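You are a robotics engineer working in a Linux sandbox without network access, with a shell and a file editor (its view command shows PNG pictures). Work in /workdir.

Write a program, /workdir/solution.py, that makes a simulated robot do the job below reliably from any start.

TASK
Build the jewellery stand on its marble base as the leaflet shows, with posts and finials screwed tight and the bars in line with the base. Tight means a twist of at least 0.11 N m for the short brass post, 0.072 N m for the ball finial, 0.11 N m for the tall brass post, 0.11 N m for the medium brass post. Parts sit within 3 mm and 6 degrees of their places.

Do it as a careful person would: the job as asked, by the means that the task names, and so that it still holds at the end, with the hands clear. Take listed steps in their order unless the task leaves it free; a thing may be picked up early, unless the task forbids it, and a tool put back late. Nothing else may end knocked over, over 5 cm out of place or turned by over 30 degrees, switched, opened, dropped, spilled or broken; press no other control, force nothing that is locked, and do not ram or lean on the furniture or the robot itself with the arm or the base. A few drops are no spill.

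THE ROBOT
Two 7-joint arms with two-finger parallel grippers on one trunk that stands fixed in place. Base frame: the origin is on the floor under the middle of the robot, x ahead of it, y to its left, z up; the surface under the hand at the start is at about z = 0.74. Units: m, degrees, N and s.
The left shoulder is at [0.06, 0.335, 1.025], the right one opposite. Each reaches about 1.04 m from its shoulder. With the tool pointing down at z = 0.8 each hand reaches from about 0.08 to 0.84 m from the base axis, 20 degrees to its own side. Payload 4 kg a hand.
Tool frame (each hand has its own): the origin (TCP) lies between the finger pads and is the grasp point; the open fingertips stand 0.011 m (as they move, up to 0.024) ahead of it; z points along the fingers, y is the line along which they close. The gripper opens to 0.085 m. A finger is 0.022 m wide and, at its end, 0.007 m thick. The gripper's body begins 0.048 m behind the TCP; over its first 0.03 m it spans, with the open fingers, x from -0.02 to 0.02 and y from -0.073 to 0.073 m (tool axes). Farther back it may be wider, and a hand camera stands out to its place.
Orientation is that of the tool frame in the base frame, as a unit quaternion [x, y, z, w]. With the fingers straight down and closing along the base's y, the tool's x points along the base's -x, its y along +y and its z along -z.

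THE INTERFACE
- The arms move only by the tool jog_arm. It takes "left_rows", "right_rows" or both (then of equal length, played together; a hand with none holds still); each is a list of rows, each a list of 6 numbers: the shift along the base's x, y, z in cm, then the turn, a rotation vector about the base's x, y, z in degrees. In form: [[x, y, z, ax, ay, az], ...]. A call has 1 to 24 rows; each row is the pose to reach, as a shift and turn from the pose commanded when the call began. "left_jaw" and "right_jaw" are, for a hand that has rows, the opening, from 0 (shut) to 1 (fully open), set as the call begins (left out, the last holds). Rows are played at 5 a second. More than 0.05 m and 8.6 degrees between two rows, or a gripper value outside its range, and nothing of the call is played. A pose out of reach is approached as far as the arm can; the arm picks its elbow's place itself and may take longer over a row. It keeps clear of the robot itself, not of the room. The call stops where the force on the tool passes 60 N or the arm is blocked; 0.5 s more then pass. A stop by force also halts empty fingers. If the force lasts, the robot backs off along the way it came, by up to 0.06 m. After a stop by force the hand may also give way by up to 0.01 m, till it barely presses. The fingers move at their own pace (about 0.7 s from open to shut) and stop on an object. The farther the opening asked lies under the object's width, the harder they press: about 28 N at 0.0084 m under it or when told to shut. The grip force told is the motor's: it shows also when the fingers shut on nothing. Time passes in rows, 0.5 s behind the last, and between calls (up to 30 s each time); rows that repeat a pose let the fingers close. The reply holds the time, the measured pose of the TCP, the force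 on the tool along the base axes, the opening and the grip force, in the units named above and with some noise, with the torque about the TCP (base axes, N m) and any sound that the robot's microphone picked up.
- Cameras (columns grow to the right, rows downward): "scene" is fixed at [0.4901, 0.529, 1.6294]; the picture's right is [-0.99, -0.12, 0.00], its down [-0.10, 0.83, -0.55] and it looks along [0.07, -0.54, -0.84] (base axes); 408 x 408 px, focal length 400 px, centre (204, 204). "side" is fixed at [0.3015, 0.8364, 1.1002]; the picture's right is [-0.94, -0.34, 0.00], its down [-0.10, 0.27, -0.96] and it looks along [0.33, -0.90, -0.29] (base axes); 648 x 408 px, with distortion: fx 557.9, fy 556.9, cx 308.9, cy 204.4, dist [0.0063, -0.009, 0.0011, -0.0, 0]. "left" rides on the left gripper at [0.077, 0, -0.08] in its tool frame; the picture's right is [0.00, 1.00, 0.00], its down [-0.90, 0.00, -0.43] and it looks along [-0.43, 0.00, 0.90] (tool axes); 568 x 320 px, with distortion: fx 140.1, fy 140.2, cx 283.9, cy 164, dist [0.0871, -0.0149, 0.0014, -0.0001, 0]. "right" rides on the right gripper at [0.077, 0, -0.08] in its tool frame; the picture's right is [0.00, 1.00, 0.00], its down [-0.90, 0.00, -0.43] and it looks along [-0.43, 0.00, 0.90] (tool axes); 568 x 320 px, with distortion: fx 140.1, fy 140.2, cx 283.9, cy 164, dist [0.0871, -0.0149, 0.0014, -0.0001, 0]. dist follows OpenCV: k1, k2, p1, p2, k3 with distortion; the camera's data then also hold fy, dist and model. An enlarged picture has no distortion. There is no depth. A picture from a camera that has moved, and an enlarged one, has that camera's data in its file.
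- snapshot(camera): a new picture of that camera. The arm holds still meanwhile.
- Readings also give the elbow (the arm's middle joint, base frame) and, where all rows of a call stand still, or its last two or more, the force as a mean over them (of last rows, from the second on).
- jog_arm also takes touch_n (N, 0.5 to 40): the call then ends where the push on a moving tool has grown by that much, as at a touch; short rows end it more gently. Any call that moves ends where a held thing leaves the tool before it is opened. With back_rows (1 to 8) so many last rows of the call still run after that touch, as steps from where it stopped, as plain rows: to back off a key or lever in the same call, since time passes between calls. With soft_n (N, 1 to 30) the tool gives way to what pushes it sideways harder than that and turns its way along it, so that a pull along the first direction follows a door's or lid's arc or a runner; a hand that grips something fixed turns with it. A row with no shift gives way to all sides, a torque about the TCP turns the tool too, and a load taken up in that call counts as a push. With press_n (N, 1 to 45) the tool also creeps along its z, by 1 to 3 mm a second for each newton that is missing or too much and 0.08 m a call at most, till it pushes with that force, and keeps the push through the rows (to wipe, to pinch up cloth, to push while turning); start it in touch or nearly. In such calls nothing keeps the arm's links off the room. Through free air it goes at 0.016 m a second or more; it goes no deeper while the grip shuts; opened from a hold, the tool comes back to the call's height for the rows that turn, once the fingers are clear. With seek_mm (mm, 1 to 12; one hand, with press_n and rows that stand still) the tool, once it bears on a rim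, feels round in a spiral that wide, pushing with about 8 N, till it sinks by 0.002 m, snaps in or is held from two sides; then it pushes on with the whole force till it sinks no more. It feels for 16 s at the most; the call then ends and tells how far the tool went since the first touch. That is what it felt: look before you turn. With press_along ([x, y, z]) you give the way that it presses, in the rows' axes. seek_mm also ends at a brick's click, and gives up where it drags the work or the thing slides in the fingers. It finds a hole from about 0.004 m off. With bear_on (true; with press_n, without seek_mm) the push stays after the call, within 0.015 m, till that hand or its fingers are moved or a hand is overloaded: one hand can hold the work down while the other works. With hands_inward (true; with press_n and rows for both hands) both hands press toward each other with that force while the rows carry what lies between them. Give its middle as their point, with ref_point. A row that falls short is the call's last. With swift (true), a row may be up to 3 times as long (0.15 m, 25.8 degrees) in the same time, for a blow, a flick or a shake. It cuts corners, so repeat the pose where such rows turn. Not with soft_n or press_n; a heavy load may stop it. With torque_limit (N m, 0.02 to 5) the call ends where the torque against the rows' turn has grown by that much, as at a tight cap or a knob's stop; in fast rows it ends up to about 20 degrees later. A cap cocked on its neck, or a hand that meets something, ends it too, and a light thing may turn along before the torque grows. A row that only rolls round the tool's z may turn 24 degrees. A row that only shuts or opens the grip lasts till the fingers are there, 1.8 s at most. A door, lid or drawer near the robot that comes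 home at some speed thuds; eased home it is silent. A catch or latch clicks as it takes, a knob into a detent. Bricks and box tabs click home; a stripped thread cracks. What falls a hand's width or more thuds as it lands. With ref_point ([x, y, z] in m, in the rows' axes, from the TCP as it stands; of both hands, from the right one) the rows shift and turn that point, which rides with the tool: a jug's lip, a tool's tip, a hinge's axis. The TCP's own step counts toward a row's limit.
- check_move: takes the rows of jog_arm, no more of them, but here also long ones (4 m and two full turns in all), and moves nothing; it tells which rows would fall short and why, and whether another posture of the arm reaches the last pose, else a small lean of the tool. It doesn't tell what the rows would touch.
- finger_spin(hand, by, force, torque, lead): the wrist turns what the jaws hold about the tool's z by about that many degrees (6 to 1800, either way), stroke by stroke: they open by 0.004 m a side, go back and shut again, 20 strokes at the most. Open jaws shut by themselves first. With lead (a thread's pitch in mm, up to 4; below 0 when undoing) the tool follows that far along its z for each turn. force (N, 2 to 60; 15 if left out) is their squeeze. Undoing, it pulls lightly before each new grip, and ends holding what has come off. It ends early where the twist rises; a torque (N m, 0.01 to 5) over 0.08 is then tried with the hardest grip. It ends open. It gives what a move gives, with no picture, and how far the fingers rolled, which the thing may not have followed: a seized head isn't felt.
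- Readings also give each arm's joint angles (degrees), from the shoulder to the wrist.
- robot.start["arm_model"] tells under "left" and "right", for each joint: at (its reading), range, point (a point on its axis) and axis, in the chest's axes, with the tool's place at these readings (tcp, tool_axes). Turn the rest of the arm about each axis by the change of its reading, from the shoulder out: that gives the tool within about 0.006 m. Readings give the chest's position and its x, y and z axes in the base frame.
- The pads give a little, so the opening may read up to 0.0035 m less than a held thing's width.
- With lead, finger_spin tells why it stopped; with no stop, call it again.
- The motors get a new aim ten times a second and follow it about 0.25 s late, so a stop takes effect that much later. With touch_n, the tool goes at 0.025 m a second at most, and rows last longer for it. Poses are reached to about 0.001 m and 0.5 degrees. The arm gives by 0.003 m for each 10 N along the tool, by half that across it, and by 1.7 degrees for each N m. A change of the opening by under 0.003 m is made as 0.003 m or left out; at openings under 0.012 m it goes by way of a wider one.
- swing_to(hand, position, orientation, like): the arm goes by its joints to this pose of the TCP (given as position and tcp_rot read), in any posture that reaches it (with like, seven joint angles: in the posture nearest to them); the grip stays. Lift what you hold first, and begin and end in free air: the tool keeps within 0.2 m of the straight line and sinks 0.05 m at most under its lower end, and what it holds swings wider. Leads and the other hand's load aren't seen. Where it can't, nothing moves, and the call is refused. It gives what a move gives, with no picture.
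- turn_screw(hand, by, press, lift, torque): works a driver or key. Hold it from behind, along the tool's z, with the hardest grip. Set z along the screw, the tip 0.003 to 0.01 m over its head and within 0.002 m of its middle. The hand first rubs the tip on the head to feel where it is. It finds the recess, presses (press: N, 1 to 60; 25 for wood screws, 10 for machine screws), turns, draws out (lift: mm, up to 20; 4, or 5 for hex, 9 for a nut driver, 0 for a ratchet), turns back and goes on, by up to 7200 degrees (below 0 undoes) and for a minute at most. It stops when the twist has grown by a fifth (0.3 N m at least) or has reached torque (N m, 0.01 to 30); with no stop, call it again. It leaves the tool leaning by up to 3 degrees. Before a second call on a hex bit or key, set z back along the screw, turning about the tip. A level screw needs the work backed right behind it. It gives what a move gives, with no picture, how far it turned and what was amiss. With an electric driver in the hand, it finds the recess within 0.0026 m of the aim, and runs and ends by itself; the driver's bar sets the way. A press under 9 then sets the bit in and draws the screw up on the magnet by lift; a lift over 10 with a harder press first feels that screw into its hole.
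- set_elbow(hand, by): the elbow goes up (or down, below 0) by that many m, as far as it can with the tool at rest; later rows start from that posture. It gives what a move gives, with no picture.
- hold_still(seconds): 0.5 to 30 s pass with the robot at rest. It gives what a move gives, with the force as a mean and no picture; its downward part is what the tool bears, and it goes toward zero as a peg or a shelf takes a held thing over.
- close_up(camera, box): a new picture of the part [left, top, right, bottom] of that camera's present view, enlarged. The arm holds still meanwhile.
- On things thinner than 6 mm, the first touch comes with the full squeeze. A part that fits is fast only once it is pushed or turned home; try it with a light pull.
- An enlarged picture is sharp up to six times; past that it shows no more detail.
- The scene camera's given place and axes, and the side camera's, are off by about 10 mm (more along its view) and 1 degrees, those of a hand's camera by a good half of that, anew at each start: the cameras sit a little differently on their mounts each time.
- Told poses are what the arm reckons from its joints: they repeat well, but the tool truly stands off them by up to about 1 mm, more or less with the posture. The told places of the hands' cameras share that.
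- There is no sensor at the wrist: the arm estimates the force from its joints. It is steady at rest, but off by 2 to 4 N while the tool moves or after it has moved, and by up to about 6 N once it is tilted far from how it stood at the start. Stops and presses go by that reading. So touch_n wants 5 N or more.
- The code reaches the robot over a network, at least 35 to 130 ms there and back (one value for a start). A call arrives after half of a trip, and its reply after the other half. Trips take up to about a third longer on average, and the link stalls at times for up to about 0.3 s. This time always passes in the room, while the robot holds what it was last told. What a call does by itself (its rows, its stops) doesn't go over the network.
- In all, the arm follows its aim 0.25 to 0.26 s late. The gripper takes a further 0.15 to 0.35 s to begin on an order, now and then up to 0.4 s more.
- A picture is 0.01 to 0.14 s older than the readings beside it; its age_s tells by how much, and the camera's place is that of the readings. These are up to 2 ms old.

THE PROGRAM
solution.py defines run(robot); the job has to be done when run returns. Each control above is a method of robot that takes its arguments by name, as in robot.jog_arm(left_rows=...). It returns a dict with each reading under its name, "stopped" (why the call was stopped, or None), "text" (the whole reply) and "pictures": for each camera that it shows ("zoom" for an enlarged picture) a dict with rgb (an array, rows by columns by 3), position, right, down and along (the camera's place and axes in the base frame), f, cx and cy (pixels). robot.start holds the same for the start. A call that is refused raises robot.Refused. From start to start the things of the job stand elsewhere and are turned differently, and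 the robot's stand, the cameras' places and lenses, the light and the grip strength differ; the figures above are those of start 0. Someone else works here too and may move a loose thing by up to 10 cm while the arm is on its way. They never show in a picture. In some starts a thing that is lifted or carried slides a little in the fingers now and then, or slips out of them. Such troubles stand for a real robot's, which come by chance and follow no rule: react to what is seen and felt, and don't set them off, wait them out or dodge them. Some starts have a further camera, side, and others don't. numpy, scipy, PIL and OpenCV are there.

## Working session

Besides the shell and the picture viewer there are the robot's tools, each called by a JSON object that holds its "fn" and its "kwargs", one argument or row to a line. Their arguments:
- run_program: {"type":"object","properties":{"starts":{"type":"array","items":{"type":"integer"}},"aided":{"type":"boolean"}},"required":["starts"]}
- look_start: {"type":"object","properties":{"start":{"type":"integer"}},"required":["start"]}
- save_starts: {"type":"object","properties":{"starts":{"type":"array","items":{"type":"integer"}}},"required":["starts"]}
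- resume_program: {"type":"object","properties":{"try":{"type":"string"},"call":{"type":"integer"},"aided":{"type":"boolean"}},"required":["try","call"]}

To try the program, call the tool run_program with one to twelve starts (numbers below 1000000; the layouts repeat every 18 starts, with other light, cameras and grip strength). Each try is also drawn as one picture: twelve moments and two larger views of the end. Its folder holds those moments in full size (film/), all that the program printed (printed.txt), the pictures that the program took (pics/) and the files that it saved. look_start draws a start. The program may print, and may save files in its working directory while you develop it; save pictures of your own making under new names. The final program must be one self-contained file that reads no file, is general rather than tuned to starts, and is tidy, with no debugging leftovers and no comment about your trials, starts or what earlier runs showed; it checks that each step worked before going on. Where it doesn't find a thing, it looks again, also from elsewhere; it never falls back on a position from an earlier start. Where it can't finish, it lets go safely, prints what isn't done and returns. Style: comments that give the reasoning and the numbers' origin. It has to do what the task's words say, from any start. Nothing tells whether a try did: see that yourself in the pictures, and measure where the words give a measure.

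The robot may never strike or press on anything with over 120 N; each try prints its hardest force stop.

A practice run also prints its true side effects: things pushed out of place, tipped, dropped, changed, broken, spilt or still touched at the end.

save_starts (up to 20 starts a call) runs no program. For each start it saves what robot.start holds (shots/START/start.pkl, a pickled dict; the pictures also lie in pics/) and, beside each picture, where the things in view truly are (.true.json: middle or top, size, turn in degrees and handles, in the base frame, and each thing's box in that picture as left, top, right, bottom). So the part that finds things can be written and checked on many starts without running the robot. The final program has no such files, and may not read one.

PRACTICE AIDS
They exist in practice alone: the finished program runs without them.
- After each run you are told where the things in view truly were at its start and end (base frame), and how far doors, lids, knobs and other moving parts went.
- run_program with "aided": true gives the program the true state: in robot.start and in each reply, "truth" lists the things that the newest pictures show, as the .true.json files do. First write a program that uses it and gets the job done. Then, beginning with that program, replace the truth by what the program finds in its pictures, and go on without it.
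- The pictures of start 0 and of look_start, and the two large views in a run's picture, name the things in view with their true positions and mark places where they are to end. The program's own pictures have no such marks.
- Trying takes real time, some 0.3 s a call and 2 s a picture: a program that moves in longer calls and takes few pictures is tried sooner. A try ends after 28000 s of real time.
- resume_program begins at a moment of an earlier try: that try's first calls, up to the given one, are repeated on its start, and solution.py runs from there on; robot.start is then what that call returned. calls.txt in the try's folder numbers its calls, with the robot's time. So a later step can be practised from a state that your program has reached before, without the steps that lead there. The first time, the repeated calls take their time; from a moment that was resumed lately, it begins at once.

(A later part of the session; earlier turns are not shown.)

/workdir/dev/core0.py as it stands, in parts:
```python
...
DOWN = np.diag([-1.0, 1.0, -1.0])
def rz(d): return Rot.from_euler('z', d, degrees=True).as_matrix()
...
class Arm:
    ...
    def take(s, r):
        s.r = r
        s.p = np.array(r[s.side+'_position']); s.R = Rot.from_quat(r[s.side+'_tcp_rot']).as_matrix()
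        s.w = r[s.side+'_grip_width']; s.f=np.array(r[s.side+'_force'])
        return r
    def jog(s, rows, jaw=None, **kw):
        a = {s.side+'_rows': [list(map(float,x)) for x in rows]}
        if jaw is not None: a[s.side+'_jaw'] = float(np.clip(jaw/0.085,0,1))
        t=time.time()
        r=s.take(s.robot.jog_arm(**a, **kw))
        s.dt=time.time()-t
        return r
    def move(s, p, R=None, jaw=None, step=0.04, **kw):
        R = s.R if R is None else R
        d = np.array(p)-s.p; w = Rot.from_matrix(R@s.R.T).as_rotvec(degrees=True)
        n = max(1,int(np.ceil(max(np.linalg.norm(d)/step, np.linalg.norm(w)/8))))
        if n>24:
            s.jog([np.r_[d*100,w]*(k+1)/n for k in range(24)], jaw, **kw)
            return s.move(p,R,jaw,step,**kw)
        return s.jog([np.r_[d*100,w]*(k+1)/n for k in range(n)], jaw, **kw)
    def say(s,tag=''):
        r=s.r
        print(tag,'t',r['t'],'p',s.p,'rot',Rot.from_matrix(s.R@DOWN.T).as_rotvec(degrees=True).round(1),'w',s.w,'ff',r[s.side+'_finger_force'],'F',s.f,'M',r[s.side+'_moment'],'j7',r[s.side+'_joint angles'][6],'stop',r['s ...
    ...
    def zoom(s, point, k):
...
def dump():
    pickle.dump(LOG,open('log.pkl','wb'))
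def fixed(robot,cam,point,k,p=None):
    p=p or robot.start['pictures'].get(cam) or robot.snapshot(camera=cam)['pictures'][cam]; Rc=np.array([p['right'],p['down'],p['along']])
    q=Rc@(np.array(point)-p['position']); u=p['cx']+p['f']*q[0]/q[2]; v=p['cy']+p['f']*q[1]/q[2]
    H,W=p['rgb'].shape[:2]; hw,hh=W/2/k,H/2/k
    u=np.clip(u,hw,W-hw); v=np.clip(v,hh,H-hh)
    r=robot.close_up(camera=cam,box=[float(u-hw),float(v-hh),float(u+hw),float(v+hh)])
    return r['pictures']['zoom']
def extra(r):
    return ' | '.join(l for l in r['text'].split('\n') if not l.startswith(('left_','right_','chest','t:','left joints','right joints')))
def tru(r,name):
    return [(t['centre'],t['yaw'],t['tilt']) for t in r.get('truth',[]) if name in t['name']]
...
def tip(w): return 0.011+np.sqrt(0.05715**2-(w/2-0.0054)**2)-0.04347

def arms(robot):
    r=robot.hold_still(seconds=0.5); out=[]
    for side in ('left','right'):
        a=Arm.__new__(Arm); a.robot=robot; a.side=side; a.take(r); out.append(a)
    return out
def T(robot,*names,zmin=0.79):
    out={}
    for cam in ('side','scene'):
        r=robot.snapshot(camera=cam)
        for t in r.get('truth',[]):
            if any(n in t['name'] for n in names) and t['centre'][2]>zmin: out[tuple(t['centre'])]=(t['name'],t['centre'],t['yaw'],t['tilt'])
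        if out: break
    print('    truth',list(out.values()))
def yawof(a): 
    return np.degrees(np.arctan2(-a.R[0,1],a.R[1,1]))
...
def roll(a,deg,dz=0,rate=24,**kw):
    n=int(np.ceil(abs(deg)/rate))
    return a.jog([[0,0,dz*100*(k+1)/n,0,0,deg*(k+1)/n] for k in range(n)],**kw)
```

{"fn": "resume_program", "kwargs": {
  "try": "010_start0",
  "call": 198,
  "aided": true
}}

```text
start 0: the program ran to its end; ended at 567 s after 118 calls; force stops 0; side effects: none; picture: runs/011_start0/film.png
truly, at the start (base frame, m): brass collar middle [0.537, 0.35, 0.75], turned -90.0 degrees; walnut bar middle [0.508, -0.27, 0.761], turned -90.0 degrees; brass collar middle [0.537, 0.29, 0.75], turned -90.0 degrees; walnut bar middle [0.555, -0.27, 0.761], turned -90.0 degrees; brass collar middle [0.537, 0.23, 0.75], turned -90.0 degrees; walnut bar middle [0.602, -0.27, 0.761], turned -90.0 degrees; ring cone middle [0.654, -0.33, 0.773], turned -90.0 degrees; ring cone middle [0.654, -0.21, 0.773], turned -90.0 degrees; ring cone middle [0.67, -0.28, 0.773], turned -68.0 degrees; trinket pot middle [0.725, -0.315, 0.758], turned -90.0 degrees; trinket pot lid middle [0.725, -0.225, 0.758], turned -90.0 degrees; short brass post middle [0.702, 0.29, 0.785], turned -90.0 degrees; ball finial middle [0.617, 0.35, 0.757], turned -90.0 degrees; tall brass post middle [0.702, 0.23, 0.82], turned -90.0 degrees; ball finial middle [0.617, 0.29, 0.757], turned -90.0 degrees; medium brass post middle [0.702, 0.35, 0.803], turned -90.0 degrees
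truly, at the end (base frame, m): brass collar middle [0.613, -0.097, 0.765], turned -90.0 degrees; walnut bar middle [0.613, -0.097, 0.875], turned -90.0 degrees; brass collar middle [0.613, 0.011, 0.765], turned -90.0 degrees; walnut bar middle [0.612, 0.011, 0.91], turned -90.0 degrees; brass collar middle [0.612, 0.117, 0.765], turned -90.0 degrees; walnut bar middle [0.612, 0.117, 0.84], turned -90.0 degrees; ring cone middle [0.654, -0.33, 0.773], turned -90.0 degrees; ring cone middle [0.654, -0.21, 0.773], turned -90.0 degrees; ring cone middle [0.67, -0.28, 0.773], turned -68.0 degrees; trinket pot middle [0.725, -0.315, 0.758], turned -90.0 degrees; trinket pot lid middle [0.725, -0.225, 0.758], turned -90.0 degrees; short brass post middle [0.612, 0.117, 0.81], turned -3.0 degrees; ball finial middle [0.612, 0.117, 0.858], turned 89.0 degrees; tall brass post middle [0.612, 0.01, 0.845], turned 124.0 degrees; ball finial middle [0.612, 0.01, 0.929], turned 40.0 degrees; medium brass post middle [0.612, -0.097, 0.828], turned -111.0 degrees
17, 0.81], -3.0, 0), ('ball finial', [0.612, 0.117, 0.858], -151.0, 0)]
turned t 483.7 p [0.6128 0.1182 0.8768] rot [-0.2  0.  29.5] w 0.0212 ff 27.3 F [2.  0.1 0.1] M [-0.2, -0.04, -0.15] j7 95.4 stop None
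    truth [('walnut bar', [0.612, 0.118, 0.84], -90.0, 0), ('short brass post', [0.612, 0.117, 0.81], -3.0, 0), ('ball finial', [0.612, 0.117, 0.858], 89.0, 0)]
finial t 495.4 p [0.6182 0.2905 0.7783] rot [ 0.3  0.3 89.7] w 0.0216 ff 27.5 F [-0.4  1.3 -0.1] M [-0.24, 0.24, -0.11] j7 48.5 stop None
down 0.9454049725274659 t 506.7 p [0.6128 0.0112 0.9534] rot [ -0.2  -0.4 -60. ] w 0.0216 ff 27.9 F [-0.7  2.2  1.2] M [-0.37, -0.01, -0.07] j7 -155.9 stop stopped in row 1 (left hand): the force on the tool changed by as much as was asked; the commanded pose now lies on the row's line, as far along as the tool got
    truth [('walnut bar', [0.612, 0.011, 0.91], -90.0, 0), ('tall brass post', [0.612, 0.01, 0.845], 124.0, 0), ('ball finial', [0.612, 0.01, 0.932], 120.0, 0)]
CHECKPOINT 507.8
turned t 514.2 p [0.6128 0.0109 0.9526] rot [-0.2 -0.1  0.2] w 0.0216 ff 27.4 F [ 0.8  1.6 -2.3] M [-0.12, 0.53, -0.1] j7 128.0 stop None
    truth [('walnut bar', [0.612, 0.011, 0.91], -90.0, 0), ('tall brass post', [0.612, 0.01, 0.845], 124.0, 0), ('ball finial', [0.612, 0.01, 0.931], -180.0, 0)]
turned t 528.9 p [0.6133 0.0107 0.9528] rot [-0.1  0.  -0.5] w 0.0216 ff 28.0 F [0.6 2.8 0.2] M [0.09, 0.0, 0.11] j7 132.2 stop None
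    truth [('walnut bar', [0.612, 0.011, 0.91], -90.0, 0), ('tall brass post', [0.612, 0.01, 0.845], 124.0, 0), ('ball finial', [0.612, 0.01, 0.93], -119.0, 0)]
turned t 542.9 p [0.6135 0.0111 0.9505] rot [ 0.  -0.3 -0.3] w 0.0212 ff 27.6 F [ 1.6  3.7 -0.9] M [-0.15, 0.12, -0.07] j7 131.7 stop None
    truth [('walnut bar', [0.612, 0.011, 0.91], -90.0, 0), ('tall brass post', [0.612, 0.01, 0.845], 124.0, 0), ('ball finial', [0.612, 0.01, 0.929], -59.0, 0)]
turned t 554.2 p [0.6125 0.0109 0.9505] rot [  0.   -0.4 139.4] w 0.0216 ff 27.4 F [-3.3  3.3 -0.1] M [-0.25, -0.16, 0.07] j7 -8.9 stop None
    truth [('walnut bar', [0.612, 0.011, 0.91], -90.0, 0), ('tall brass post', [0.612, 0.01, 0.845], 124.0, 0), ('ball finial', [0.612, 0.01, 0.929], 140.0, 0)]
turned t 562.2 p [0.6136 0.0115 0.9498] rot [  -0.     0.2 -160.3] w 0.0212 ff 28.1 F [1.1 0.7 1.5] M [-0.22, -0.15, -0.09] j7 -53.7 stop None
    truth [('walnut bar', [0.612, 0.011, 0.91], -90.0, 0), ('tall brass post', [0.612, 0.01, 0.845], 124.0, 0), ('ball finial', [0.612, 0.01, 0.929], 40.0, 0)]
```

```bash
cd /workdir && tail -3 runs/011_start0/calls.txt; grep -v truth runs/011_start0/printed.txt | cut -c1-170 | head -8; cat > dev/e8.py <<'E'
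def TT(robot,y):
    out={}
    for cam in ('side',):
        r=robot.snapshot(camera=cam)
        for t in r.get('truth',[]):
            if abs(t['centre'][1]-y)<0.01 and t['centre'][2]>0.79: out[tuple(t['centre'])]=(t['name'],t['centre'],t['yaw'],t['tilt'])
    print('    truth',list(out.values()))
def M(A,n=1.0):
    r=A.take(A.robot.hold_still(seconds=n)); return r[A.side+'_moment'][2]
def run(robot):
    L,R=arms(robot)
    S=[np.array([0.6126,0.0106+d]) for d in (0.1076,0,-0.1076)]
    s=S[1]; z=0.9504
    L.move([0.55,0.2,0.98],rz(220)@DOWN); L.move([*s,0.98],rz(310)@DOWN); L.move([*s,z],step=0.02)
    for i in range(3):
        if i: roll(L,292); L.move([*s,z],rz(310)@DOWN)
        L.jog([[0]*6],jaw=0.0); roll(L,-300,-0.00083,torque_limit=0.1); z-=0.00083; L.say('turned'); TT(robot,s[1])
        L.jog([[0]*6],jaw=0.031)
        if L.r['stopped']: break
    L.move([*s,z],rz(100)@DOWN); L.move([*s,z],rz(200)@DOWN); L.move([*s,z],rz(300)@DOWN); L.jog([[0]*6],jaw=0.0)
    print('CHECKPOINT',robot.hold_still(seconds=0.5)['t'])
    roll(L,-80); TT(robot,s[1])
    for i in range(12):
        L.jog([[0,0,0,0,0,-5]]); print('M',M(L),M(L),M(L),round(yawof(L),1),extra(L.r)); TT(robot,s[1])
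    L.jog([[0]*6],jaw=0.031); print('M open',M(L),M(L),M(L)); TT(robot,s[1])
    for i in range(4):
        L.jog([[0,0,0,0,0,-5]]); print('M free',M(L),M(L),M(L))
    L.move([*s,0.99]); L.move([0.5,0.35,1.0],rz(90)@DOWN)
    z=0.748+tip(0.026)
    for c,p,yaw in (((0.654,-0.21),(0.5342,0.0683),-45),((0.654,-0.33),(0.5342,0.1156),-45),((0.67,-0.28),(0.5342,0.021),-45)):
        Y=rz(-90)@DOWN; Y2=rz(yaw)@DOWN
        R.move([*c,0.87],Y,jaw=0.036); R.move([*c,z],Y,step=0.02); R.jog([[0]*6],jaw=0.01); R.say('cone')
        R.move([*c,0.87]); R.move([0.5,-0.1,0.87],Y2); R.move([0.5,p[1],0.87],Y2); R.move([*p,0.87]); R.move([*p,z+0.015+0.018]); R.zoom(R.p-[0,0,0.02],4)
        R.move([*p,z+0.013],touch_n=6); R.say('down')
        if R.p[2]>z+0.02:
            R.jog([[0]*6]*3,press_n=10,seek_mm=5); R.say('seek')
        R.jog([[0]*6],jaw=0.034); R.move([*p,0.87]); R.move([0.5,p[1],0.87]); R.move([0.5,-0.2,0.87]); T(robot,'cone',zmin=0.78)
    p=(0.5336,-0.0703); Y=DOWN
    for c,z,zs,w,name in (((0.725,-0.315),0.755+tip(0.047),0.015,0.047,'pot'),((0.725,-0.225),0.757+tip(0.014),0.035,0.014,'lid')):
        R.move([*c,0.87],Y,jaw=w+0.014); R.move([*c,z],Y,step=0.02); R.jog([[0]*6],jaw=w-0.01); R.say(name)
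        R.move([*c,0.87]); R.move([0.52,-0.25,0.87]); R.move([*p,0.87]); R.move([*p,z+zs+0.012]); R.zoom(R.p-[0,0,0.02],3)
        R.move([*p,z+zs-0.004],touch_n=6); R.say('down'); print(z+zs)
        R.jog([[0]*6],jaw=w+0.01); R.move([*p,0.87]); R.zoom([*p,0.78],3); R.move([0.5,-0.25,0.87]); T(robot,'pot',zmin=0.7)
    R.move([0.45,-0.35,1.0]); fixed(robot,'side',[0.58,0.02,0.83],2.2); fixed(robot,'scene',[0.58,0.02,0.83],2.5)
    dump()
E
cat dev/core0.py dev/e8.py > solution.py
```

```text
314 563.4 s snapshot
315 564.3 s jog_arm
316 566.6 s jog_arm
finial t 397.1 p [0.6178 0.3501 0.7761] rot [ 0.3  0.  89.8] w 0.0212 ff 27.5 F [0.  1.6 0.6] M [-0.24, 0.19, -0.17] j7 61.8 stop None
down 0.875404972527466 t 402.9 p [0.6129 0.1178 0.8806] rot [ -0.3   0.  149.9] w 0.0212 ff 27.2 F [-0.6  1.8  0.5] M [-0.15, 0.05, 0.14] j7 -7.8 stop stopped in row 1 (l
CHECKPOINT 404.0
turned t 407.2 p [0.6119 0.1178 0.8801] rot [ 0.   0.  29.9] w 0.0212 ff 27.3 F [ 0.4 -0.2 -0.9] M [-0.07, 0.43, -0.08] j7 94.4 stop None
turned t 414.9 p [0.6125 0.1182 0.8795] rot [-0.1  0.2 29.7] w 0.0212 ff 27.7 F [ 0.5 -2.8  0. ] M [-0.15, 0.1, -0.23] j7 95.0 stop None
turned t 423.0 p [0.613  0.1184 0.8791] rot [-0.2 -0.1 30. ] w 0.0212 ff 27.9 F [ 1.4 -1.2  0.1] M [-0.3, 0.05, -0.12] j7 94.5 stop None
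turned t 430.2 p [0.6126 0.1181 0.8771] rot [-0.2 -0.1 29.5] w 0.0212 ff 27.8 F [-0.3  0.6  0.5] M [-0.23, 0.15, -0.22] j7 94.9 stop None
turned t 437.7 p [0.6123 0.118  0.8787] rot [-0.3  0.1 29.4] w 0.0212 ff 27.6 F [-0.9 -0.9  0.9] M [-0.13, 0.32, -0.04] j7 95.3 stop None
```

{"fn": "resume_program", "kwargs": {
  "try": "011_start0",
  "call": 316,
  "aided": true
}}

```text
start 0: the program ran to its end; ended at 803 s after 188 calls; force stops 0; side effects: none; picture: runs/012_start0/film.png
truly, at the start (base frame, m): brass collar middle [0.537, 0.35, 0.75], turned -90.0 degrees; walnut bar middle [0.508, -0.27, 0.761], turned -90.0 degrees; brass collar middle [0.537, 0.29, 0.75], turned -90.0 degrees; walnut bar middle [0.555, -0.27, 0.761], turned -90.0 degrees; brass collar middle [0.537, 0.23, 0.75], turned -90.0 degrees; walnut bar middle [0.602, -0.27, 0.761], turned -90.0 degrees; ring cone middle [0.654, -0.33, 0.773], turned -90.0 degrees; ring cone middle [0.654, -0.21, 0.773], turned -90.0 degrees; ring cone middle [0.67, -0.28, 0.773], turned -68.0 degrees; trinket pot middle [0.725, -0.315, 0.758], turned -90.0 degrees; trinket pot lid middle [0.725, -0.225, 0.758], turned -90.0 degrees; short brass post middle [0.702, 0.29, 0.785], turned -90.0 degrees; ball finial middle [0.617, 0.35, 0.757], turned -90.0 degrees; tall brass post middle [0.702, 0.23, 0.82], turned -90.0 degrees; ball finial middle [0.617, 0.29, 0.757], turned -90.0 degrees; medium brass post middle [0.702, 0.35, 0.803], turned -90.0 degrees
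truly, at the end (base frame, m): brass collar middle [0.613, -0.097, 0.765], turned -90.0 degrees; walnut bar middle [0.613, -0.096, 0.875], turned -159.0 degrees; brass collar middle [0.613, 0.011, 0.765], turned -90.0 degrees; walnut bar middle [0.612, 0.011, 0.91], turned -90.0 degrees; brass collar middle [0.612, 0.117, 0.765], turned -90.0 degrees; walnut bar middle [0.612, 0.117, 0.84], turned -90.0 degrees; ring cone middle [0.534, 0.116, 0.788], turned -45.0 degrees; ring cone middle [0.534, 0.068, 0.788], turned -45.0 degrees; ring cone middle [0.534, 0.021, 0.788], turned -22.0 degrees; trinket pot middle [0.534, -0.07, 0.773], turned -90.0 degrees; trinket pot lid middle [0.534, -0.07, 0.793], turned -90.0 degrees; short brass post middle [0.612, 0.117, 0.81], turned -3.0 degrees; ball finial middle [0.612, 0.117, 0.858], turned 89.0 degrees; tall brass post middle [0.612, 0.01, 0.845], turned 124.0 degrees; ball finial middle [0.612, 0.01, 0.927], turned -95.0 degrees; medium brass post middle [0.612, -0.097, 0.828], turned -111.0 degrees
4 -0.15
M free -0.02 -0.02 -0.02
M free -0.1 -0.09 -0.09
cone t 717.0 p [ 0.6538 -0.2097  0.7723] rot [ -0.    0.1 -90.4] w 0.0256 ff 28.0 F [-0.8 -1.3  0.4] M [0.12, -0.07, 0.05] j7 92.8 stop None
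down t 725.8 p [0.5342 0.0678 0.7873] rot [ -0.2   0.  -45.3] w 0.0256 ff 28.1 F [ 0.  -2.5  2.9] M [0.23, 0.06, 0.04] j7 102.2 stop None
    truth [('ring cone', [0.534, 0.068, 0.788], -45.0, 0)]
cone t 736.1 p [ 0.6535 -0.3303  0.7729] rot [ -0.1  -0.1 -89.8] w 0.0256 ff 28.1 F [-0.3  0.  -0.9] M [0.05, -0.08, 0.09] j7 105.3 stop None
down t 744.4 p [0.5339 0.1155 0.788 ] rot [  0.4  -0.1 -45.1] w 0.0256 ff 28.2 F [ 1.  -1.7  3.3] M [0.19, 0.22, -0.02] j7 98.0 stop None
    truth [('ring cone', [0.534, 0.116, 0.788], -45.0, 0), ('ring cone', [0.534, 0.068, 0.788], -45.0, 0)]
cone t 754.6 p [ 0.6697 -0.2799  0.7731] rot [ -0.1   0.3 -89.9] w 0.026 ff 27.9 F [2.  0.8 1. ] M [-0.02, 0.11, 0.01] j7 99.2 stop None
down t 762.7 p [0.5341 0.0209 0.7877] rot [ -0.1   0.4 -45. ] w 0.026 ff 27.8 F [-0.9 -1.1 -0.6] M [0.23, -0.2, 0.05] j7 106.5 stop stopped in row 1 (right hand): the force on the tool changed by as much as was asked; the commanded pose now lies on the row's line, as far along as the tool got
    truth [('ring cone', [0.534, 0.116, 0.788], -45.0, 0), ('ring cone', [0.534, 0.068, 0.788], -45.0, 0), ('ring cone', [0.534, 0.021, 0.788], -22.0, 0)]
pot t 773.0 p [ 0.7246 -0.3154  0.7767] rot [-0.2  0.   0. ] w 0.048 ff 28.3 F [-0.8 -0.3 -1. ] M [0.17, -0.18, 0.09] j7 174.5 stop None
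down t 780.0 p [ 0.5335 -0.0705  0.7916] rot [-0.2  0.1  0. ] w 0.048 ff 28.1 F [ 0.4 -0.4  0.3] M [0.09, 0.1, -0.01] j7 140.2 stop stopped in row 1 (right hand): the force on the tool changed by as much as was asked; the commanded pose now lies on the row's line, as far along as the tool got
0.791738048295433
    truth [('trinket pot', [0.534, -0.07, 0.773], -90.0, 0), ('trinket pot lid', [0.725, -0.225, 0.758], -90.0, 0)]
lid t 790.2 p [ 0.7252 -0.2255  0.7818] rot [-0.1  0.  -0.1] w 0.014 ff 24.4 F [ 0.4  0.5 -0.8] M [-0.12, -0.09, 0.09] j7 164.4 stop None
down t 797.4 p [ 0.5337 -0.0705  0.8165] rot [ 0.3 -0.3 -0.2] w 0.014 ff 24.7 F [-0.9 -2.6  0.8] M [0.4, -0.02, -0.04] j7 137.4 stop stopped in row 1 (right hand): the force on the tool changed by as much as was asked; the commanded pose now lies on the row's line, as far along as the tool got
0.8166575984091753
    truth [('trinket pot', [0.534, -0.07, 0.773], -90.0, 0), ('trinket pot lid', [0.534, -0.07, 0.793], -90.0, 0)]
```

```bash
cd /workdir; cat runs/012_start0/printed.txt | cut -c1-240; ls runs/012_start0/pics | grep zoom.png
```

```text
turned t 576.7 p [0.6131 0.0106 0.9504] rot [  0.   -0.1 -54.5] w 0.0216 ff 28.0 F [1.1 2.1 0.5] M [-0.11, 0.12, -0.14] j7 -152.2 stop stopped in row 1 (left hand): the torque grew by the amount asked; the commanded pose is now the measured
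    truth [('walnut bar', [0.612, 0.011, 0.91], -90.0, 0), ('tall brass post', [0.612, 0.01, 0.845], 124.0, 0), ('ball finial', [0.612, 0.01, 0.929], 35.0, 0)]
turned t 586.2 p [0.6128 0.0104 0.9498] rot [ -0.    0.1 -98.8] w 0.0212 ff 27.3 F [0.5 1.1 1.6] M [-0.25, 0.32, -0.17] j7 -91.8 stop stopped in row 3 (left hand): the torque grew by the amount asked; the commanded pose is now the measured 
    truth [('walnut bar', [0.612, 0.011, 0.91], -90.0, 0), ('tall brass post', [0.612, 0.01, 0.845], 124.0, 0), ('ball finial', [0.612, 0.01, 0.928], -14.0, 0)]
turned t 600.0 p [0.6129 0.0109 0.9477] rot [-0.1  0.  10.1] w 0.0212 ff 28.3 F [0.3 1.  1.2] M [-0.28, 0.35, -0.08] j7 122.0 stop None
    truth [('walnut bar', [0.612, 0.011, 0.91], -90.0, 0), ('tall brass post', [0.612, 0.01, 0.845], 124.0, 0), ('ball finial', [0.612, 0.01, 0.928], 47.0, 0)]
CHECKPOINT 612.7
    truth [('walnut bar', [0.612, 0.011, 0.91], -90.0, 0), ('tall brass post', [0.612, 0.01, 0.845], 124.0, 0), ('ball finial', [0.612, 0.01, 0.927], -33.0, 0)]
M -0.05 -0.04 -0.02 -145.1 
    truth [('walnut bar', [0.612, 0.011, 0.91], -90.0, 0), ('tall brass post', [0.612, 0.01, 0.845], 124.0, 0), ('ball finial', [0.612, 0.01, 0.927], -38.0, 0)]
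M -0.03 -0.04 -0.05 -150.0 
    truth [('walnut bar', [0.612, 0.011, 0.91], -90.0, 0), ('tall brass post', [0.612, 0.01, 0.845], 124.0, 0), ('ball finial', [0.612, 0.01, 0.927], -43.0, 0)]
M -0.1 -0.1 -0.1 -154.9 
    truth [('walnut bar', [0.612, 0.011, 0.91], -90.0, 0), ('tall brass post', [0.612, 0.01, 0.845], 124.0, 0), ('ball finial', [0.612, 0.01, 0.927], -48.0, 0)]
M -0.03 -0.02 -0.03 -160.0 
    truth [('walnut bar', [0.612, 0.011, 0.91], -90.0, 0), ('tall brass post', [0.612, 0.01, 0.845], 124.0, 0), ('ball finial', [0.612, 0.01, 0.927], -53.0, 0)]
M -0.06 -0.05 -0.05 -165.2 
    truth [('walnut bar', [0.612, 0.011, 0.91], -90.0, 0), ('tall brass post', [0.612, 0.01, 0.845], 124.0, 0), ('ball finial', [0.612, 0.01, 0.927], -59.0, 0)]
M -0.02 -0.01 -0.01 -170.1 
    truth [('walnut bar', [0.612, 0.011, 0.91], -90.0, 0), ('tall brass post', [0.612, 0.01, 0.845], 124.0, 0), ('ball finial', [0.612, 0.01, 0.927], -64.0, 0)]
M -0.05 -0.05 -0.04 -175.3 
    truth [('walnut bar', [0.612, 0.011, 0.91], -90.0, 0), ('tall brass post', [0.612, 0.01, 0.845], 124.0, 0), ('ball finial', [0.612, 0.01, 0.927], -69.0, 0)]
M -0.16 -0.15 -0.16 -179.9 
    truth [('walnut bar', [0.612, 0.011, 0.91], -90.0, 0), ('tall brass post', [0.612, 0.01, 0.845], 124.0, 0), ('ball finial', [0.612, 0.01, 0.927], -74.0, 0)]
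M -0.02 -0.01 0.0 174.8 
    truth [('walnut bar', [0.612, 0.011, 0.91], -90.0, 0), ('tall brass post', [0.612, 0.01, 0.845], 124.0, 0), ('ball finial', [0.612, 0.01, 0.927], -80.0, 0)]
M -0.13 -0.14 -0.13 170.1 
    truth [('walnut bar', [0.612, 0.011, 0.91], -90.0, 0), ('tall brass post', [0.612, 0.01, 0.845], 124.0, 0), ('ball finial', [0.612, 0.01, 0.927], -84.0, 0)]
M -0.22 -0.23 -0.22 165.1 
    truth [('walnut bar', [0.612, 0.011, 0.91], -90.0, 0), ('tall brass post', [0.612, 0.01, 0.845], 124.0, 0), ('ball finial', [0.612, 0.01, 0.927], -89.0, 0)]
M 0.04 0.05 0.04 159.7 
    truth [('walnut bar', [0.612, 0.011, 0.91], -90.0, 0), ('tall brass post', [0.612, 0.01, 0.845], 124.0, 0), ('ball finial', [0.612, 0.01, 0.927], -95.0, 0)]
M open 0.02 0.02 0.02
    truth [('walnut bar', [0.612, 0.011, 0.91], -90.0, 0), ('tall brass post', [0.612, 0.01, 0.845], 124.0, 0), ('ball finial', [0.612, 0.01, 0.927], -95.0, 0)]
M free 0.0 0.0 0.0
M free -0.15 -0.14 -0.15
M free -0.02 -0.02 -0.02
M free -0.1 -0.09 -0.09
cone t 717.0 p [ 0.6538 -0.2097  0.7723] rot [ -0.    0.1 -90.4] w 0.0256 ff 28.0 F [-0.8 -1.3  0.4] M [0.12, -0.07, 0.05] j7 92.8 stop None
down t 725.8 p [0.5342 0.0678 0.7873] rot [ -0.2   0.  -45.3] w 0.0256 ff 28.1 F [ 0.  -2.5  2.9] M [0.23, 0.06, 0.04] j7 102.2 stop None
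    truth [('ring cone', [0.534, 0.068, 0.788], -45.0, 0)]
cone t 736.1 p [ 0.6535 -0.3303  0.7729] rot [ -0.1  -0.1 -89.8] w 0.0256 ff 28.1 F [-0.3  0.  -0.9] M [0.05, -0.08, 0.09] j7 105.3 stop None
down t 744.4 p [0.5339 0.1155 0.788 ] rot [  0.4  -0.1 -45.1] w 0.0256 ff 28.2 F [ 1.  -1.7  3.3] M [0.19, 0.22, -0.02] j7 98.0 stop None
    truth [('ring cone', [0.534, 0.116, 0.788], -45.0, 0), ('ring cone', [0.534, 0.068, 0.788], -45.0, 0)]
cone t 754.6 p [ 0.6697 -0.2799  0.7731] rot [ -0.1   0.3 -89.9] w 0.026 ff 27.9 F [2.  0.8 1. ] M [-0.02, 0.11, 0.01] j7 99.2 stop None
down t 762.7 p [0.5341 0.0209 0.7877] rot [ -0.1   0.4 -45. ] w 0.026 ff 27.8 F [-0.9 -1.1 -0.6] M [0.23, -0.2, 0.05] j7 106.5 stop stopped in row 1 (right hand): the force on the tool changed by as much as was asked; the commanded pose now
    truth [('ring cone', [0.534, 0.116, 0.788], -45.0, 0), ('ring cone', [0.534, 0.068, 0.788], -45.0, 0), ('ring cone', [0.534, 0.021, 0.788], -22.0, 0)]
pot t 773.0 p [ 0.7246 -0.3154  0.7767] rot [-0.2  0.   0. ] w 0.048 ff 28.3 F [-0.8 -0.3 -1. ] M [0.17, -0.18, 0.09] j7 174.5 stop None
down t 780.0 p [ 0.5335 -0.0705  0.7916] rot [-0.2  0.1  0. ] w 0.048 ff 28.1 F [ 0.4 -0.4  0.3] M [0.09, 0.1, -0.01] j7 140.2 stop stopped in row 1 (right hand): the force on the tool changed by as much as was asked; the commanded pose now
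0.791738048295433
    truth [('trinket pot', [0.534, -0.07, 0.773], -90.0, 0), ('trinket pot lid', [0.725, -0.225, 0.758], -90.0, 0)]
lid t 790.2 p [ 0.7252 -0.2255  0.7818] rot [-0.1  0.  -0.1] w 0.014 ff 24.4 F [ 0.4  0.5 -0.8] M [-0.12, -0.09, 0.09] j7 164.4 stop None
down t 797.4 p [ 0.5337 -0.0705  0.8165] rot [ 0.3 -0.3 -0.2] w 0.014 ff 24.7 F [-0.9 -2.6  0.8] M [0.4, -0.02, -0.04] j7 137.4 stop stopped in row 1 (right hand): the force on the tool changed by as much as was asked; the commanded pose no
0.8166575984091753
    truth [('trinket pot', [0.534, -0.07, 0.773], -90.0, 0), ('trinket pot lid', [0.534, -0.07, 0.793], -90.0, 0)]
480_zoom.png
496_zoom.png
511_zoom.png
526_zoom.png
530_zoom.png
540_zoom.png
544_zoom.png
549_zoom.png
551_zoom.png
```

```bash
cd /workdir && cat > dev/e9.py <<'E'
def TT(robot,y):
    out={}
    for cam in ('side',):
        r=robot.snapshot(camera=cam)
        for t in r.get('truth',[]):
            if abs(t['centre'][1]-y)<0.01 and t['centre'][2]>0.79: out[tuple(t['centre'])]=(t['name'],t['centre'],t['yaw'],t['tilt'])
    print('    truth',list(out.values()))
def M(A,n=0.5):
    r=A.take(A.robot.hold_still(seconds=n)); return r[A.side+'_moment'][2]
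def run(robot):
    L,R=arms(robot)
    S=[np.array([0.6126,0.0106+d]) for d in (0.1076,0,-0.1076)]
    s=S[1]; z=0.9504
    L.move([0.55,0.2,0.98],rz(220)@DOWN); L.move([*s,0.98],rz(310)@DOWN); L.move([*s,z],step=0.02)
    for i in range(3):
        L.jog([[0]*6],jaw=0.0); roll(L,-310,-0.00086); z-=0.00086; L.say('turned'); TT(robot,s[1])
        L.jog([[0]*6],jaw=0.031); roll(L,302); L.move([*s,z],rz(310)@DOWN)
    L.jog([[0]*6],jaw=0.0)
    print('CHECKPOINT',robot.hold_still(seconds=0.5)['t'])
    roll(L,-50); TT(robot,s[1])
    for i in range(12):
        r=L.jog([[0,0,0,0,0,-4]]); print('M',r['left_moment'][2],M(L),M(L),round(yawof(L),1),extra(r)); TT(robot,s[1])
    for d,rate in ((10,2),(20,24),(40,8),(5,5),(30,24),(10,1)):
        r=roll(L,-d,rate=rate); print('M',d,rate,r['left_moment'][2],M(L),M(L),M(L),M(L),round(yawof(L),1),extra(r))
        L.jog([[0]*6],jaw=0.031); print('M open',M(L),M(L)); TT(robot,s[1])
        L.jog([[0]*6],jaw=0.0); print('M shut',M(L),M(L))
    L.jog([[0]*6],jaw=0.031); L.move([*s,z],rz(200)@DOWN)
    r=L.take(robot.finger_spin(hand='left',by=60,lead=1.0,torque=0.15)); L.say('spin'); print(extra(r)); TT(robot,s[1])
    L.move([*s,0.99]); L.move([0.5,0.35,1.0],rz(90)@DOWN); fixed(robot,'side',[*s,0.92],6)
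    dump()
E
cat dev/core0.py dev/e9.py > solution.py
```

```text
(no output)
```

{"fn": "resume_program", "kwargs": {
  "try": "011_start0",
  "call": 316,
  "aided": true
}}

```text
start 0: the program ran to its end; ended at 750 s after 154 calls; force stops 0; side effects: none; picture: runs/013_start0/film.png
truly, at the start (base frame, m): brass collar middle [0.537, 0.35, 0.75], turned -90.0 degrees; walnut bar middle [0.508, -0.27, 0.761], turned -90.0 degrees; brass collar middle [0.537, 0.29, 0.75], turned -90.0 degrees; walnut bar middle [0.555, -0.27, 0.761], turned -90.0 degrees; brass collar middle [0.537, 0.23, 0.75], turned -90.0 degrees; walnut bar middle [0.602, -0.27, 0.761], turned -90.0 degrees; ring cone middle [0.654, -0.33, 0.773], turned -90.0 degrees; ring cone middle [0.654, -0.21, 0.773], turned -90.0 degrees; ring cone middle [0.67, -0.28, 0.773], turned -68.0 degrees; trinket pot middle [0.725, -0.315, 0.758], turned -90.0 degrees; trinket pot lid middle [0.725, -0.225, 0.758], turned -90.0 degrees; short brass post middle [0.702, 0.29, 0.785], turned -90.0 degrees; ball finial middle [0.617, 0.35, 0.757], turned -90.0 degrees; tall brass post middle [0.702, 0.23, 0.82], turned -90.0 degrees; ball finial middle [0.617, 0.29, 0.757], turned -90.0 degrees; medium brass post middle [0.702, 0.35, 0.803], turned -90.0 degrees
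truly, at the end (base frame, m): brass collar middle [0.613, -0.097, 0.765], turned -90.0 degrees; walnut bar middle [0.613, -0.097, 0.875], turned -90.0 degrees; brass collar middle [0.613, 0.011, 0.765], turned -91.0 degrees; walnut bar middle [0.612, 0.011, 0.91], turned -111.0 degrees; brass collar middle [0.612, 0.117, 0.765], turned -90.0 degrees; walnut bar middle [0.612, 0.117, 0.84], turned -90.0 degrees; ring cone middle [0.654, -0.33, 0.773], turned -90.0 degrees; ring cone middle [0.654, -0.21, 0.773], turned -90.0 degrees; ring cone middle [0.67, -0.28, 0.773], turned -68.0 degrees; trinket pot middle [0.725, -0.315, 0.758], turned -90.0 degrees; trinket pot lid middle [0.725, -0.225, 0.758], turned -90.0 degrees; short brass post middle [0.612, 0.117, 0.81], turned -3.0 degrees; ball finial middle [0.612, 0.117, 0.858], turned 89.0 degrees; tall brass post middle [0.612, 0.01, 0.845], turned 105.0 degrees; ball finial middle [0.612, 0.01, 0.926], turned 83.0 degrees; medium brass post middle [0.612, -0.097, 0.828], turned -111.0 degrees
, 0.845], 114.0, 0), ('ball finial', [0.612, 0.01, 0.926], 104.0, 0)]
M 0.11 0.0 0.0 -140.3 
    truth [('walnut bar', [0.612, 0.011, 0.91], -102.0, 0), ('tall brass post', [0.612, 0.01, 0.845], 113.0, 0), ('ball finial', [0.612, 0.01, 0.926], 101.0, 0)]
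M 0.02 -0.06 -0.07 -144.3 
    truth [('walnut bar', [0.612, 0.011, 0.91], -102.0, 0), ('tall brass post', [0.612, 0.01, 0.845], 112.0, 0), ('ball finial', [0.612, 0.01, 0.926], 100.0, 0)]
M 0.03 -0.08 -0.09 -148.3 
    truth [('walnut bar', [0.612, 0.011, 0.91], -103.0, 0), ('tall brass post', [0.612, 0.01, 0.845], 112.0, 0), ('ball finial', [0.612, 0.01, 0.926], 99.0, 0)]
M 10 2 0.34 0.22 0.22 0.23 0.22 -158.3 
M open 0.16 0.16
    truth [('walnut bar', [0.612, 0.011, 0.91], -104.0, 0), ('tall brass post', [0.612, 0.01, 0.845], 112.0, 0), ('ball finial', [0.612, 0.01, 0.926], 98.0, 0)]
M shut 0.16 0.17
M 20 24 0.21 0.06 0.05 0.05 0.05 -178.3 
M open -0.03 -0.03
    truth [('walnut bar', [0.612, 0.011, 0.91], -110.0, 0), ('tall brass post', [0.612, 0.01, 0.845], 106.0, 0), ('ball finial', [0.612, 0.01, 0.926], 86.0, 0)]
M shut -0.04 -0.04
M 40 8 0.14 0.04 0.05 0.03 0.04 141.9 
M open -0.03 -0.03
    truth [('walnut bar', [0.612, 0.011, 0.91], -111.0, 0), ('tall brass post', [0.612, 0.01, 0.845], 105.0, 0), ('ball finial', [0.612, 0.01, 0.926], 85.0, 0)]
M shut -0.04 -0.03
M 5 5 -0.14 -0.19 -0.2 -0.21 -0.22 136.9 
M open -0.29 -0.29
    truth [('walnut bar', [0.612, 0.011, 0.91], -111.0, 0), ('tall brass post', [0.612, 0.01, 0.845], 105.0, 0), ('ball finial', [0.612, 0.01, 0.926], 84.0, 0)]
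M shut -0.29 -0.29
M 30 24 -0.06 -0.15 -0.14 -0.14 -0.15 106.6 
M open -0.13 -0.13
    truth [('walnut bar', [0.612, 0.011, 0.91], -111.0, 0), ('tall brass post', [0.612, 0.01, 0.845], 105.0, 0), ('ball finial', [0.612, 0.01, 0.926], 84.0, 0)]
M shut -0.13 -0.12
M 10 1 0.21 0.11 0.1 0.1 0.09 97.0 
M open 0.02 0.02
    truth [('walnut bar', [0.612, 0.011, 0.91], -112.0, 0), ('tall brass post', [0.612, 0.01, 0.845], 105.0, 0), ('ball finial', [0.612, 0.01, 0.926], 83.0, 0)]
M shut 0.01 0.01
spin t 746.0 p [0.6127 0.011  0.948 ] rot [  -0.    -0.3 -169.1] w 0.032 ff 0.0 F [1.3 0.4 0.5] M [0.21, 0.41, 0.0] j7 -49.8 stop the twist at the wrist rose to the torque asked for
fingers rolled: 2.0 | strokes: 2 | stopped: the twist at the wrist rose to the torque asked for
    truth [('walnut bar', [0.612, 0.011, 0.91], -111.0, 0), ('tall brass post', [0.612, 0.01, 0.845], 105.0, 0), ('ball finial', [0.612, 0.01, 0.926], 83.0, 0)]
```

```bash
cd /workdir; cat runs/013_start0/printed.txt | cut -c1-240; ls runs/013_start0/pics | grep zoom.png
```

```text
turned t 581.6 p [0.6132 0.0109 0.9492] rot [ 0.1 -0.3 -0.1] w 0.0216 ff 27.3 F [ 0.1  1.9 -1. ] M [0.0, 0.12, 0.02] j7 131.0 stop None
    truth [('walnut bar', [0.612, 0.011, 0.91], -90.0, 0), ('tall brass post', [0.612, 0.01, 0.845], 124.0, 0), ('ball finial', [0.612, 0.01, 0.928], 90.0, 0)]
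turned t 596.0 p [0.613  0.0109 0.9483] rot [ 0.1 -0.2 -0.3] w 0.0212 ff 27.5 F [1.9 1.9 1.3] M [-0.28, 0.08, 0.02] j7 132.2 stop None
    truth [('walnut bar', [0.612, 0.011, 0.91], -90.0, 0), ('tall brass post', [0.612, 0.01, 0.845], 124.0, 0), ('ball finial', [0.612, 0.01, 0.927], 139.0, 0)]
turned t 610.3 p [0.6132 0.0108 0.9482] rot [-0.1  0.2 -0.3] w 0.0212 ff 27.4 F [0.3 0.8 0.5] M [0.12, 0.14, 0.0] j7 132.5 stop None
    truth [('walnut bar', [0.612, 0.011, 0.91], -90.0, 0), ('tall brass post', [0.612, 0.01, 0.845], 124.0, 0), ('ball finial', [0.612, 0.01, 0.926], -170.0, 0)]
CHECKPOINT 619.9
    truth [('walnut bar', [0.612, 0.011, 0.91], -90.0, 0), ('tall brass post', [0.612, 0.01, 0.845], 124.0, 0), ('ball finial', [0.612, 0.01, 0.926], 139.0, 0)]
M 0.06 0.05 0.06 -104.5 
    truth [('walnut bar', [0.612, 0.011, 0.91], -90.0, 0), ('tall brass post', [0.612, 0.01, 0.845], 124.0, 0), ('ball finial', [0.612, 0.01, 0.926], 136.0, 0)]
M -0.02 -0.03 -0.02 -108.1 
    truth [('walnut bar', [0.612, 0.011, 0.91], -90.0, 0), ('tall brass post', [0.612, 0.01, 0.845], 124.0, 0), ('ball finial', [0.612, 0.01, 0.926], 132.0, 0)]
M -0.03 -0.03 -0.02 -112.4 
    truth [('walnut bar', [0.612, 0.011, 0.91], -90.0, 0), ('tall brass post', [0.612, 0.01, 0.845], 124.0, 0), ('ball finial', [0.612, 0.01, 0.926], 128.0, 0)]
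M -0.04 -0.07 -0.07 -116.4 
    truth [('walnut bar', [0.612, 0.011, 0.91], -90.0, 0), ('tall brass post', [0.612, 0.01, 0.845], 124.0, 0), ('ball finial', [0.612, 0.01, 0.926], 124.0, 0)]
M -0.14 -0.16 -0.16 -120.4 
    truth [('walnut bar', [0.612, 0.011, 0.91], -90.0, 0), ('tall brass post', [0.612, 0.01, 0.845], 124.0, 0), ('ball finial', [0.612, 0.01, 0.926], 120.0, 0)]
M -0.01 -0.04 -0.05 -124.5 
    truth [('walnut bar', [0.612, 0.011, 0.91], -93.0, 0), ('tall brass post', [0.612, 0.01, 0.845], 121.0, 0), ('ball finial', [0.612, 0.01, 0.926], 116.0, 0)]
M 0.18 0.07 0.07 -128.6 
    truth [('walnut bar', [0.612, 0.011, 0.91], -96.0, 0), ('tall brass post', [0.612, 0.01, 0.845], 119.0, 0), ('ball finial', [0.612, 0.01, 0.926], 112.0, 0)]
M 0.02 -0.04 -0.05 -132.1 
    truth [('walnut bar', [0.612, 0.011, 0.91], -98.0, 0), ('tall brass post', [0.612, 0.01, 0.845], 117.0, 0), ('ball finial', [0.612, 0.01, 0.926], 108.0, 0)]
M 0.01 -0.07 -0.08 -136.3 
    truth [('walnut bar', [0.612, 0.011, 0.91], -100.0, 0), ('tall brass post', [0.612, 0.01, 0.845], 114.0, 0), ('ball finial', [0.612, 0.01, 0.926], 104.0, 0)]
M 0.11 0.0 0.0 -140.3 
    truth [('walnut bar', [0.612, 0.011, 0.91], -102.0, 0), ('tall brass post', [0.612, 0.01, 0.845], 113.0, 0), ('ball finial', [0.612, 0.01, 0.926], 101.0, 0)]
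M 0.02 -0.06 -0.07 -144.3 
    truth [('walnut bar', [0.612, 0.011, 0.91], -102.0, 0), ('tall brass post', [0.612, 0.01, 0.845], 112.0, 0), ('ball finial', [0.612, 0.01, 0.926], 100.0, 0)]
M 0.03 -0.08 -0.09 -148.3 
    truth [('walnut bar', [0.612, 0.011, 0.91], -103.0, 0), ('tall brass post', [0.612, 0.01, 0.845], 112.0, 0), ('ball finial', [0.612, 0.01, 0.926], 99.0, 0)]
M 10 2 0.34 0.22 0.22 0.23 0.22 -158.3 
M open 0.16 0.16
    truth [('walnut bar', [0.612, 0.011, 0.91], -104.0, 0), ('tall brass post', [0.612, 0.01, 0.845], 112.0, 0), ('ball finial', [0.612, 0.01, 0.926], 98.0, 0)]
M shut 0.16 0.17
M 20 24 0.21 0.06 0.05 0.05 0.05 -178.3 
M open -0.03 -0.03
    truth [('walnut bar', [0.612, 0.011, 0.91], -110.0, 0), ('tall brass post', [0.612, 0.01, 0.845], 106.0, 0), ('ball finial', [0.612, 0.01, 0.926], 86.0, 0)]
M shut -0.04 -0.04
M 40 8 0.14 0.04 0.05 0.03 0.04 141.9 
M open -0.03 -0.03
    truth [('walnut bar', [0.612, 0.011, 0.91], -111.0, 0), ('tall brass post', [0.612, 0.01, 0.845], 105.0, 0), ('ball finial', [0.612, 0.01, 0.926], 85.0, 0)]
M shut -0.04 -0.03
M 5 5 -0.14 -0.19 -0.2 -0.21 -0.22 136.9 
M open -0.29 -0.29
    truth [('walnut bar', [0.612, 0.011, 0.91], -111.0, 0), ('tall brass post', [0.612, 0.01, 0.845], 105.0, 0), ('ball finial', [0.612, 0.01, 0.926], 84.0, 0)]
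M shut -0.29 -0.29
M 30 24 -0.06 -0.15 -0.14 -0.14 -0.15 106.6 
M open -0.13 -0.13
    truth [('walnut bar', [0.612, 0.011, 0.91], -111.0, 0), ('tall brass post', [0.612, 0.01, 0.845], 105.0, 0), ('ball finial', [0.612, 0.01, 0.926], 84.0, 0)]
M shut -0.13 -0.12
M 10 1 0.21 0.11 0.1 0.1 0.09 97.0 
M open 0.02 0.02
    truth [('walnut bar', [0.612, 0.011, 0.91], -112.0, 0), ('tall brass post', [0.612, 0.01, 0.845], 105.0, 0), ('ball finial', [0.612, 0.01, 0.926], 83.0, 0)]
M shut 0.01 0.01
spin t 746.0 p [0.6127 0.011  0.948 ] rot [  -0.    -0.3 -169.1] w 0.032 ff 0.0 F [1.3 0.4 0.5] M [0.21, 0.41, 0.0] j7 -49.8 stop the twist at the wrist rose to the torque asked for
fingers rolled: 2.0 | strokes: 2 | stopped: the twist at the wrist rose to the torque asked for
    truth [('walnut bar', [0.612, 0.011, 0.91], -111.0, 0), ('tall brass post', [0.612, 0.01, 0.845], 105.0, 0), ('ball finial', [0.612, 0.01, 0.926], 83.0, 0)]
517_zoom.png
```

```bash
cd /workdir && cat > dev/e10.py <<'E'
def M(A,n=0.5):
    r=A.take(A.robot.hold_still(seconds=n)); return r[A.side+'_moment'][2]
def trial(robot,L,tag,rows,wopen=0.026,**kw):
    L.jog([[0]*6]*2,jaw=0.0); ff=L.r['left_finger_force']; w=L.w
    r=L.jog(rows,**kw); a=r['left_moment'][2]; F=L.f; b=M(L); L.jog([[0]*6],jaw=wopen); c=M(L)
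    r2=robot.snapshot(camera='side')
    print(tag,'ff',ff,w,'first %.2f rest %.2f'%(a-c,b-c),'F',F-L.f,tru(r2,'short'),extra(r))
def run(robot):
    L,R=arms(robot)
    s=np.array([0.6126,0.1182])
    def at(depth,yaw=200,off=(0,0,0)):
        Y=rz(yaw)@DOWN
        L.move(np.array([*s,0.83-depth+tip(0.016)+0.004])+Y@off,Y); L.move(np.array([*s,0.83-depth+tip(0.016)])+Y@off,Y)
    turn=lambda d,n:[[0,0,0,0,0,-d*(k+1)/n] for k in range(n)]
    at(0.026)
    for i in range(3): trial(robot,L,'26 mm',turn(48,2))
    at(0.008)
    for i in range(3): trial(robot,L,'8 mm',turn(48,2))
    at(0.016)
    for i in range(2): trial(robot,L,'16 mm',turn(48,2))
    at(0.044)
    for i in range(3): trial(robot,L,'44 mm',turn(48,2))
    at(0.026)
    for i in range(2): trial(robot,L,'side push',[list(L.R@[0,0.4,0])+[0,0,0],list(L.R@[0,0.4,0])+[0,0,-12]]); at(0.026)
    for i in range(2): trial(robot,L,'tilt x',[[0,0,0,*(L.R@[3,0,0])],[0,0,0,*(L.R@[3,0,8])],[0,0,0,*(L.R@[3,0,16])]]); at(0.026)
    for i in range(2): trial(robot,L,'slow',turn(24,12))
    at(0.026)
    for i in range(2): trial(robot,L,'saw',[[0,0,0,0,0,x] for x in (-10,-6,-16,-12,-22,-18,-28)])
    dump()
E
cat dev/core0.py dev/e10.py > solution.py
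```

```text
(no output)
```

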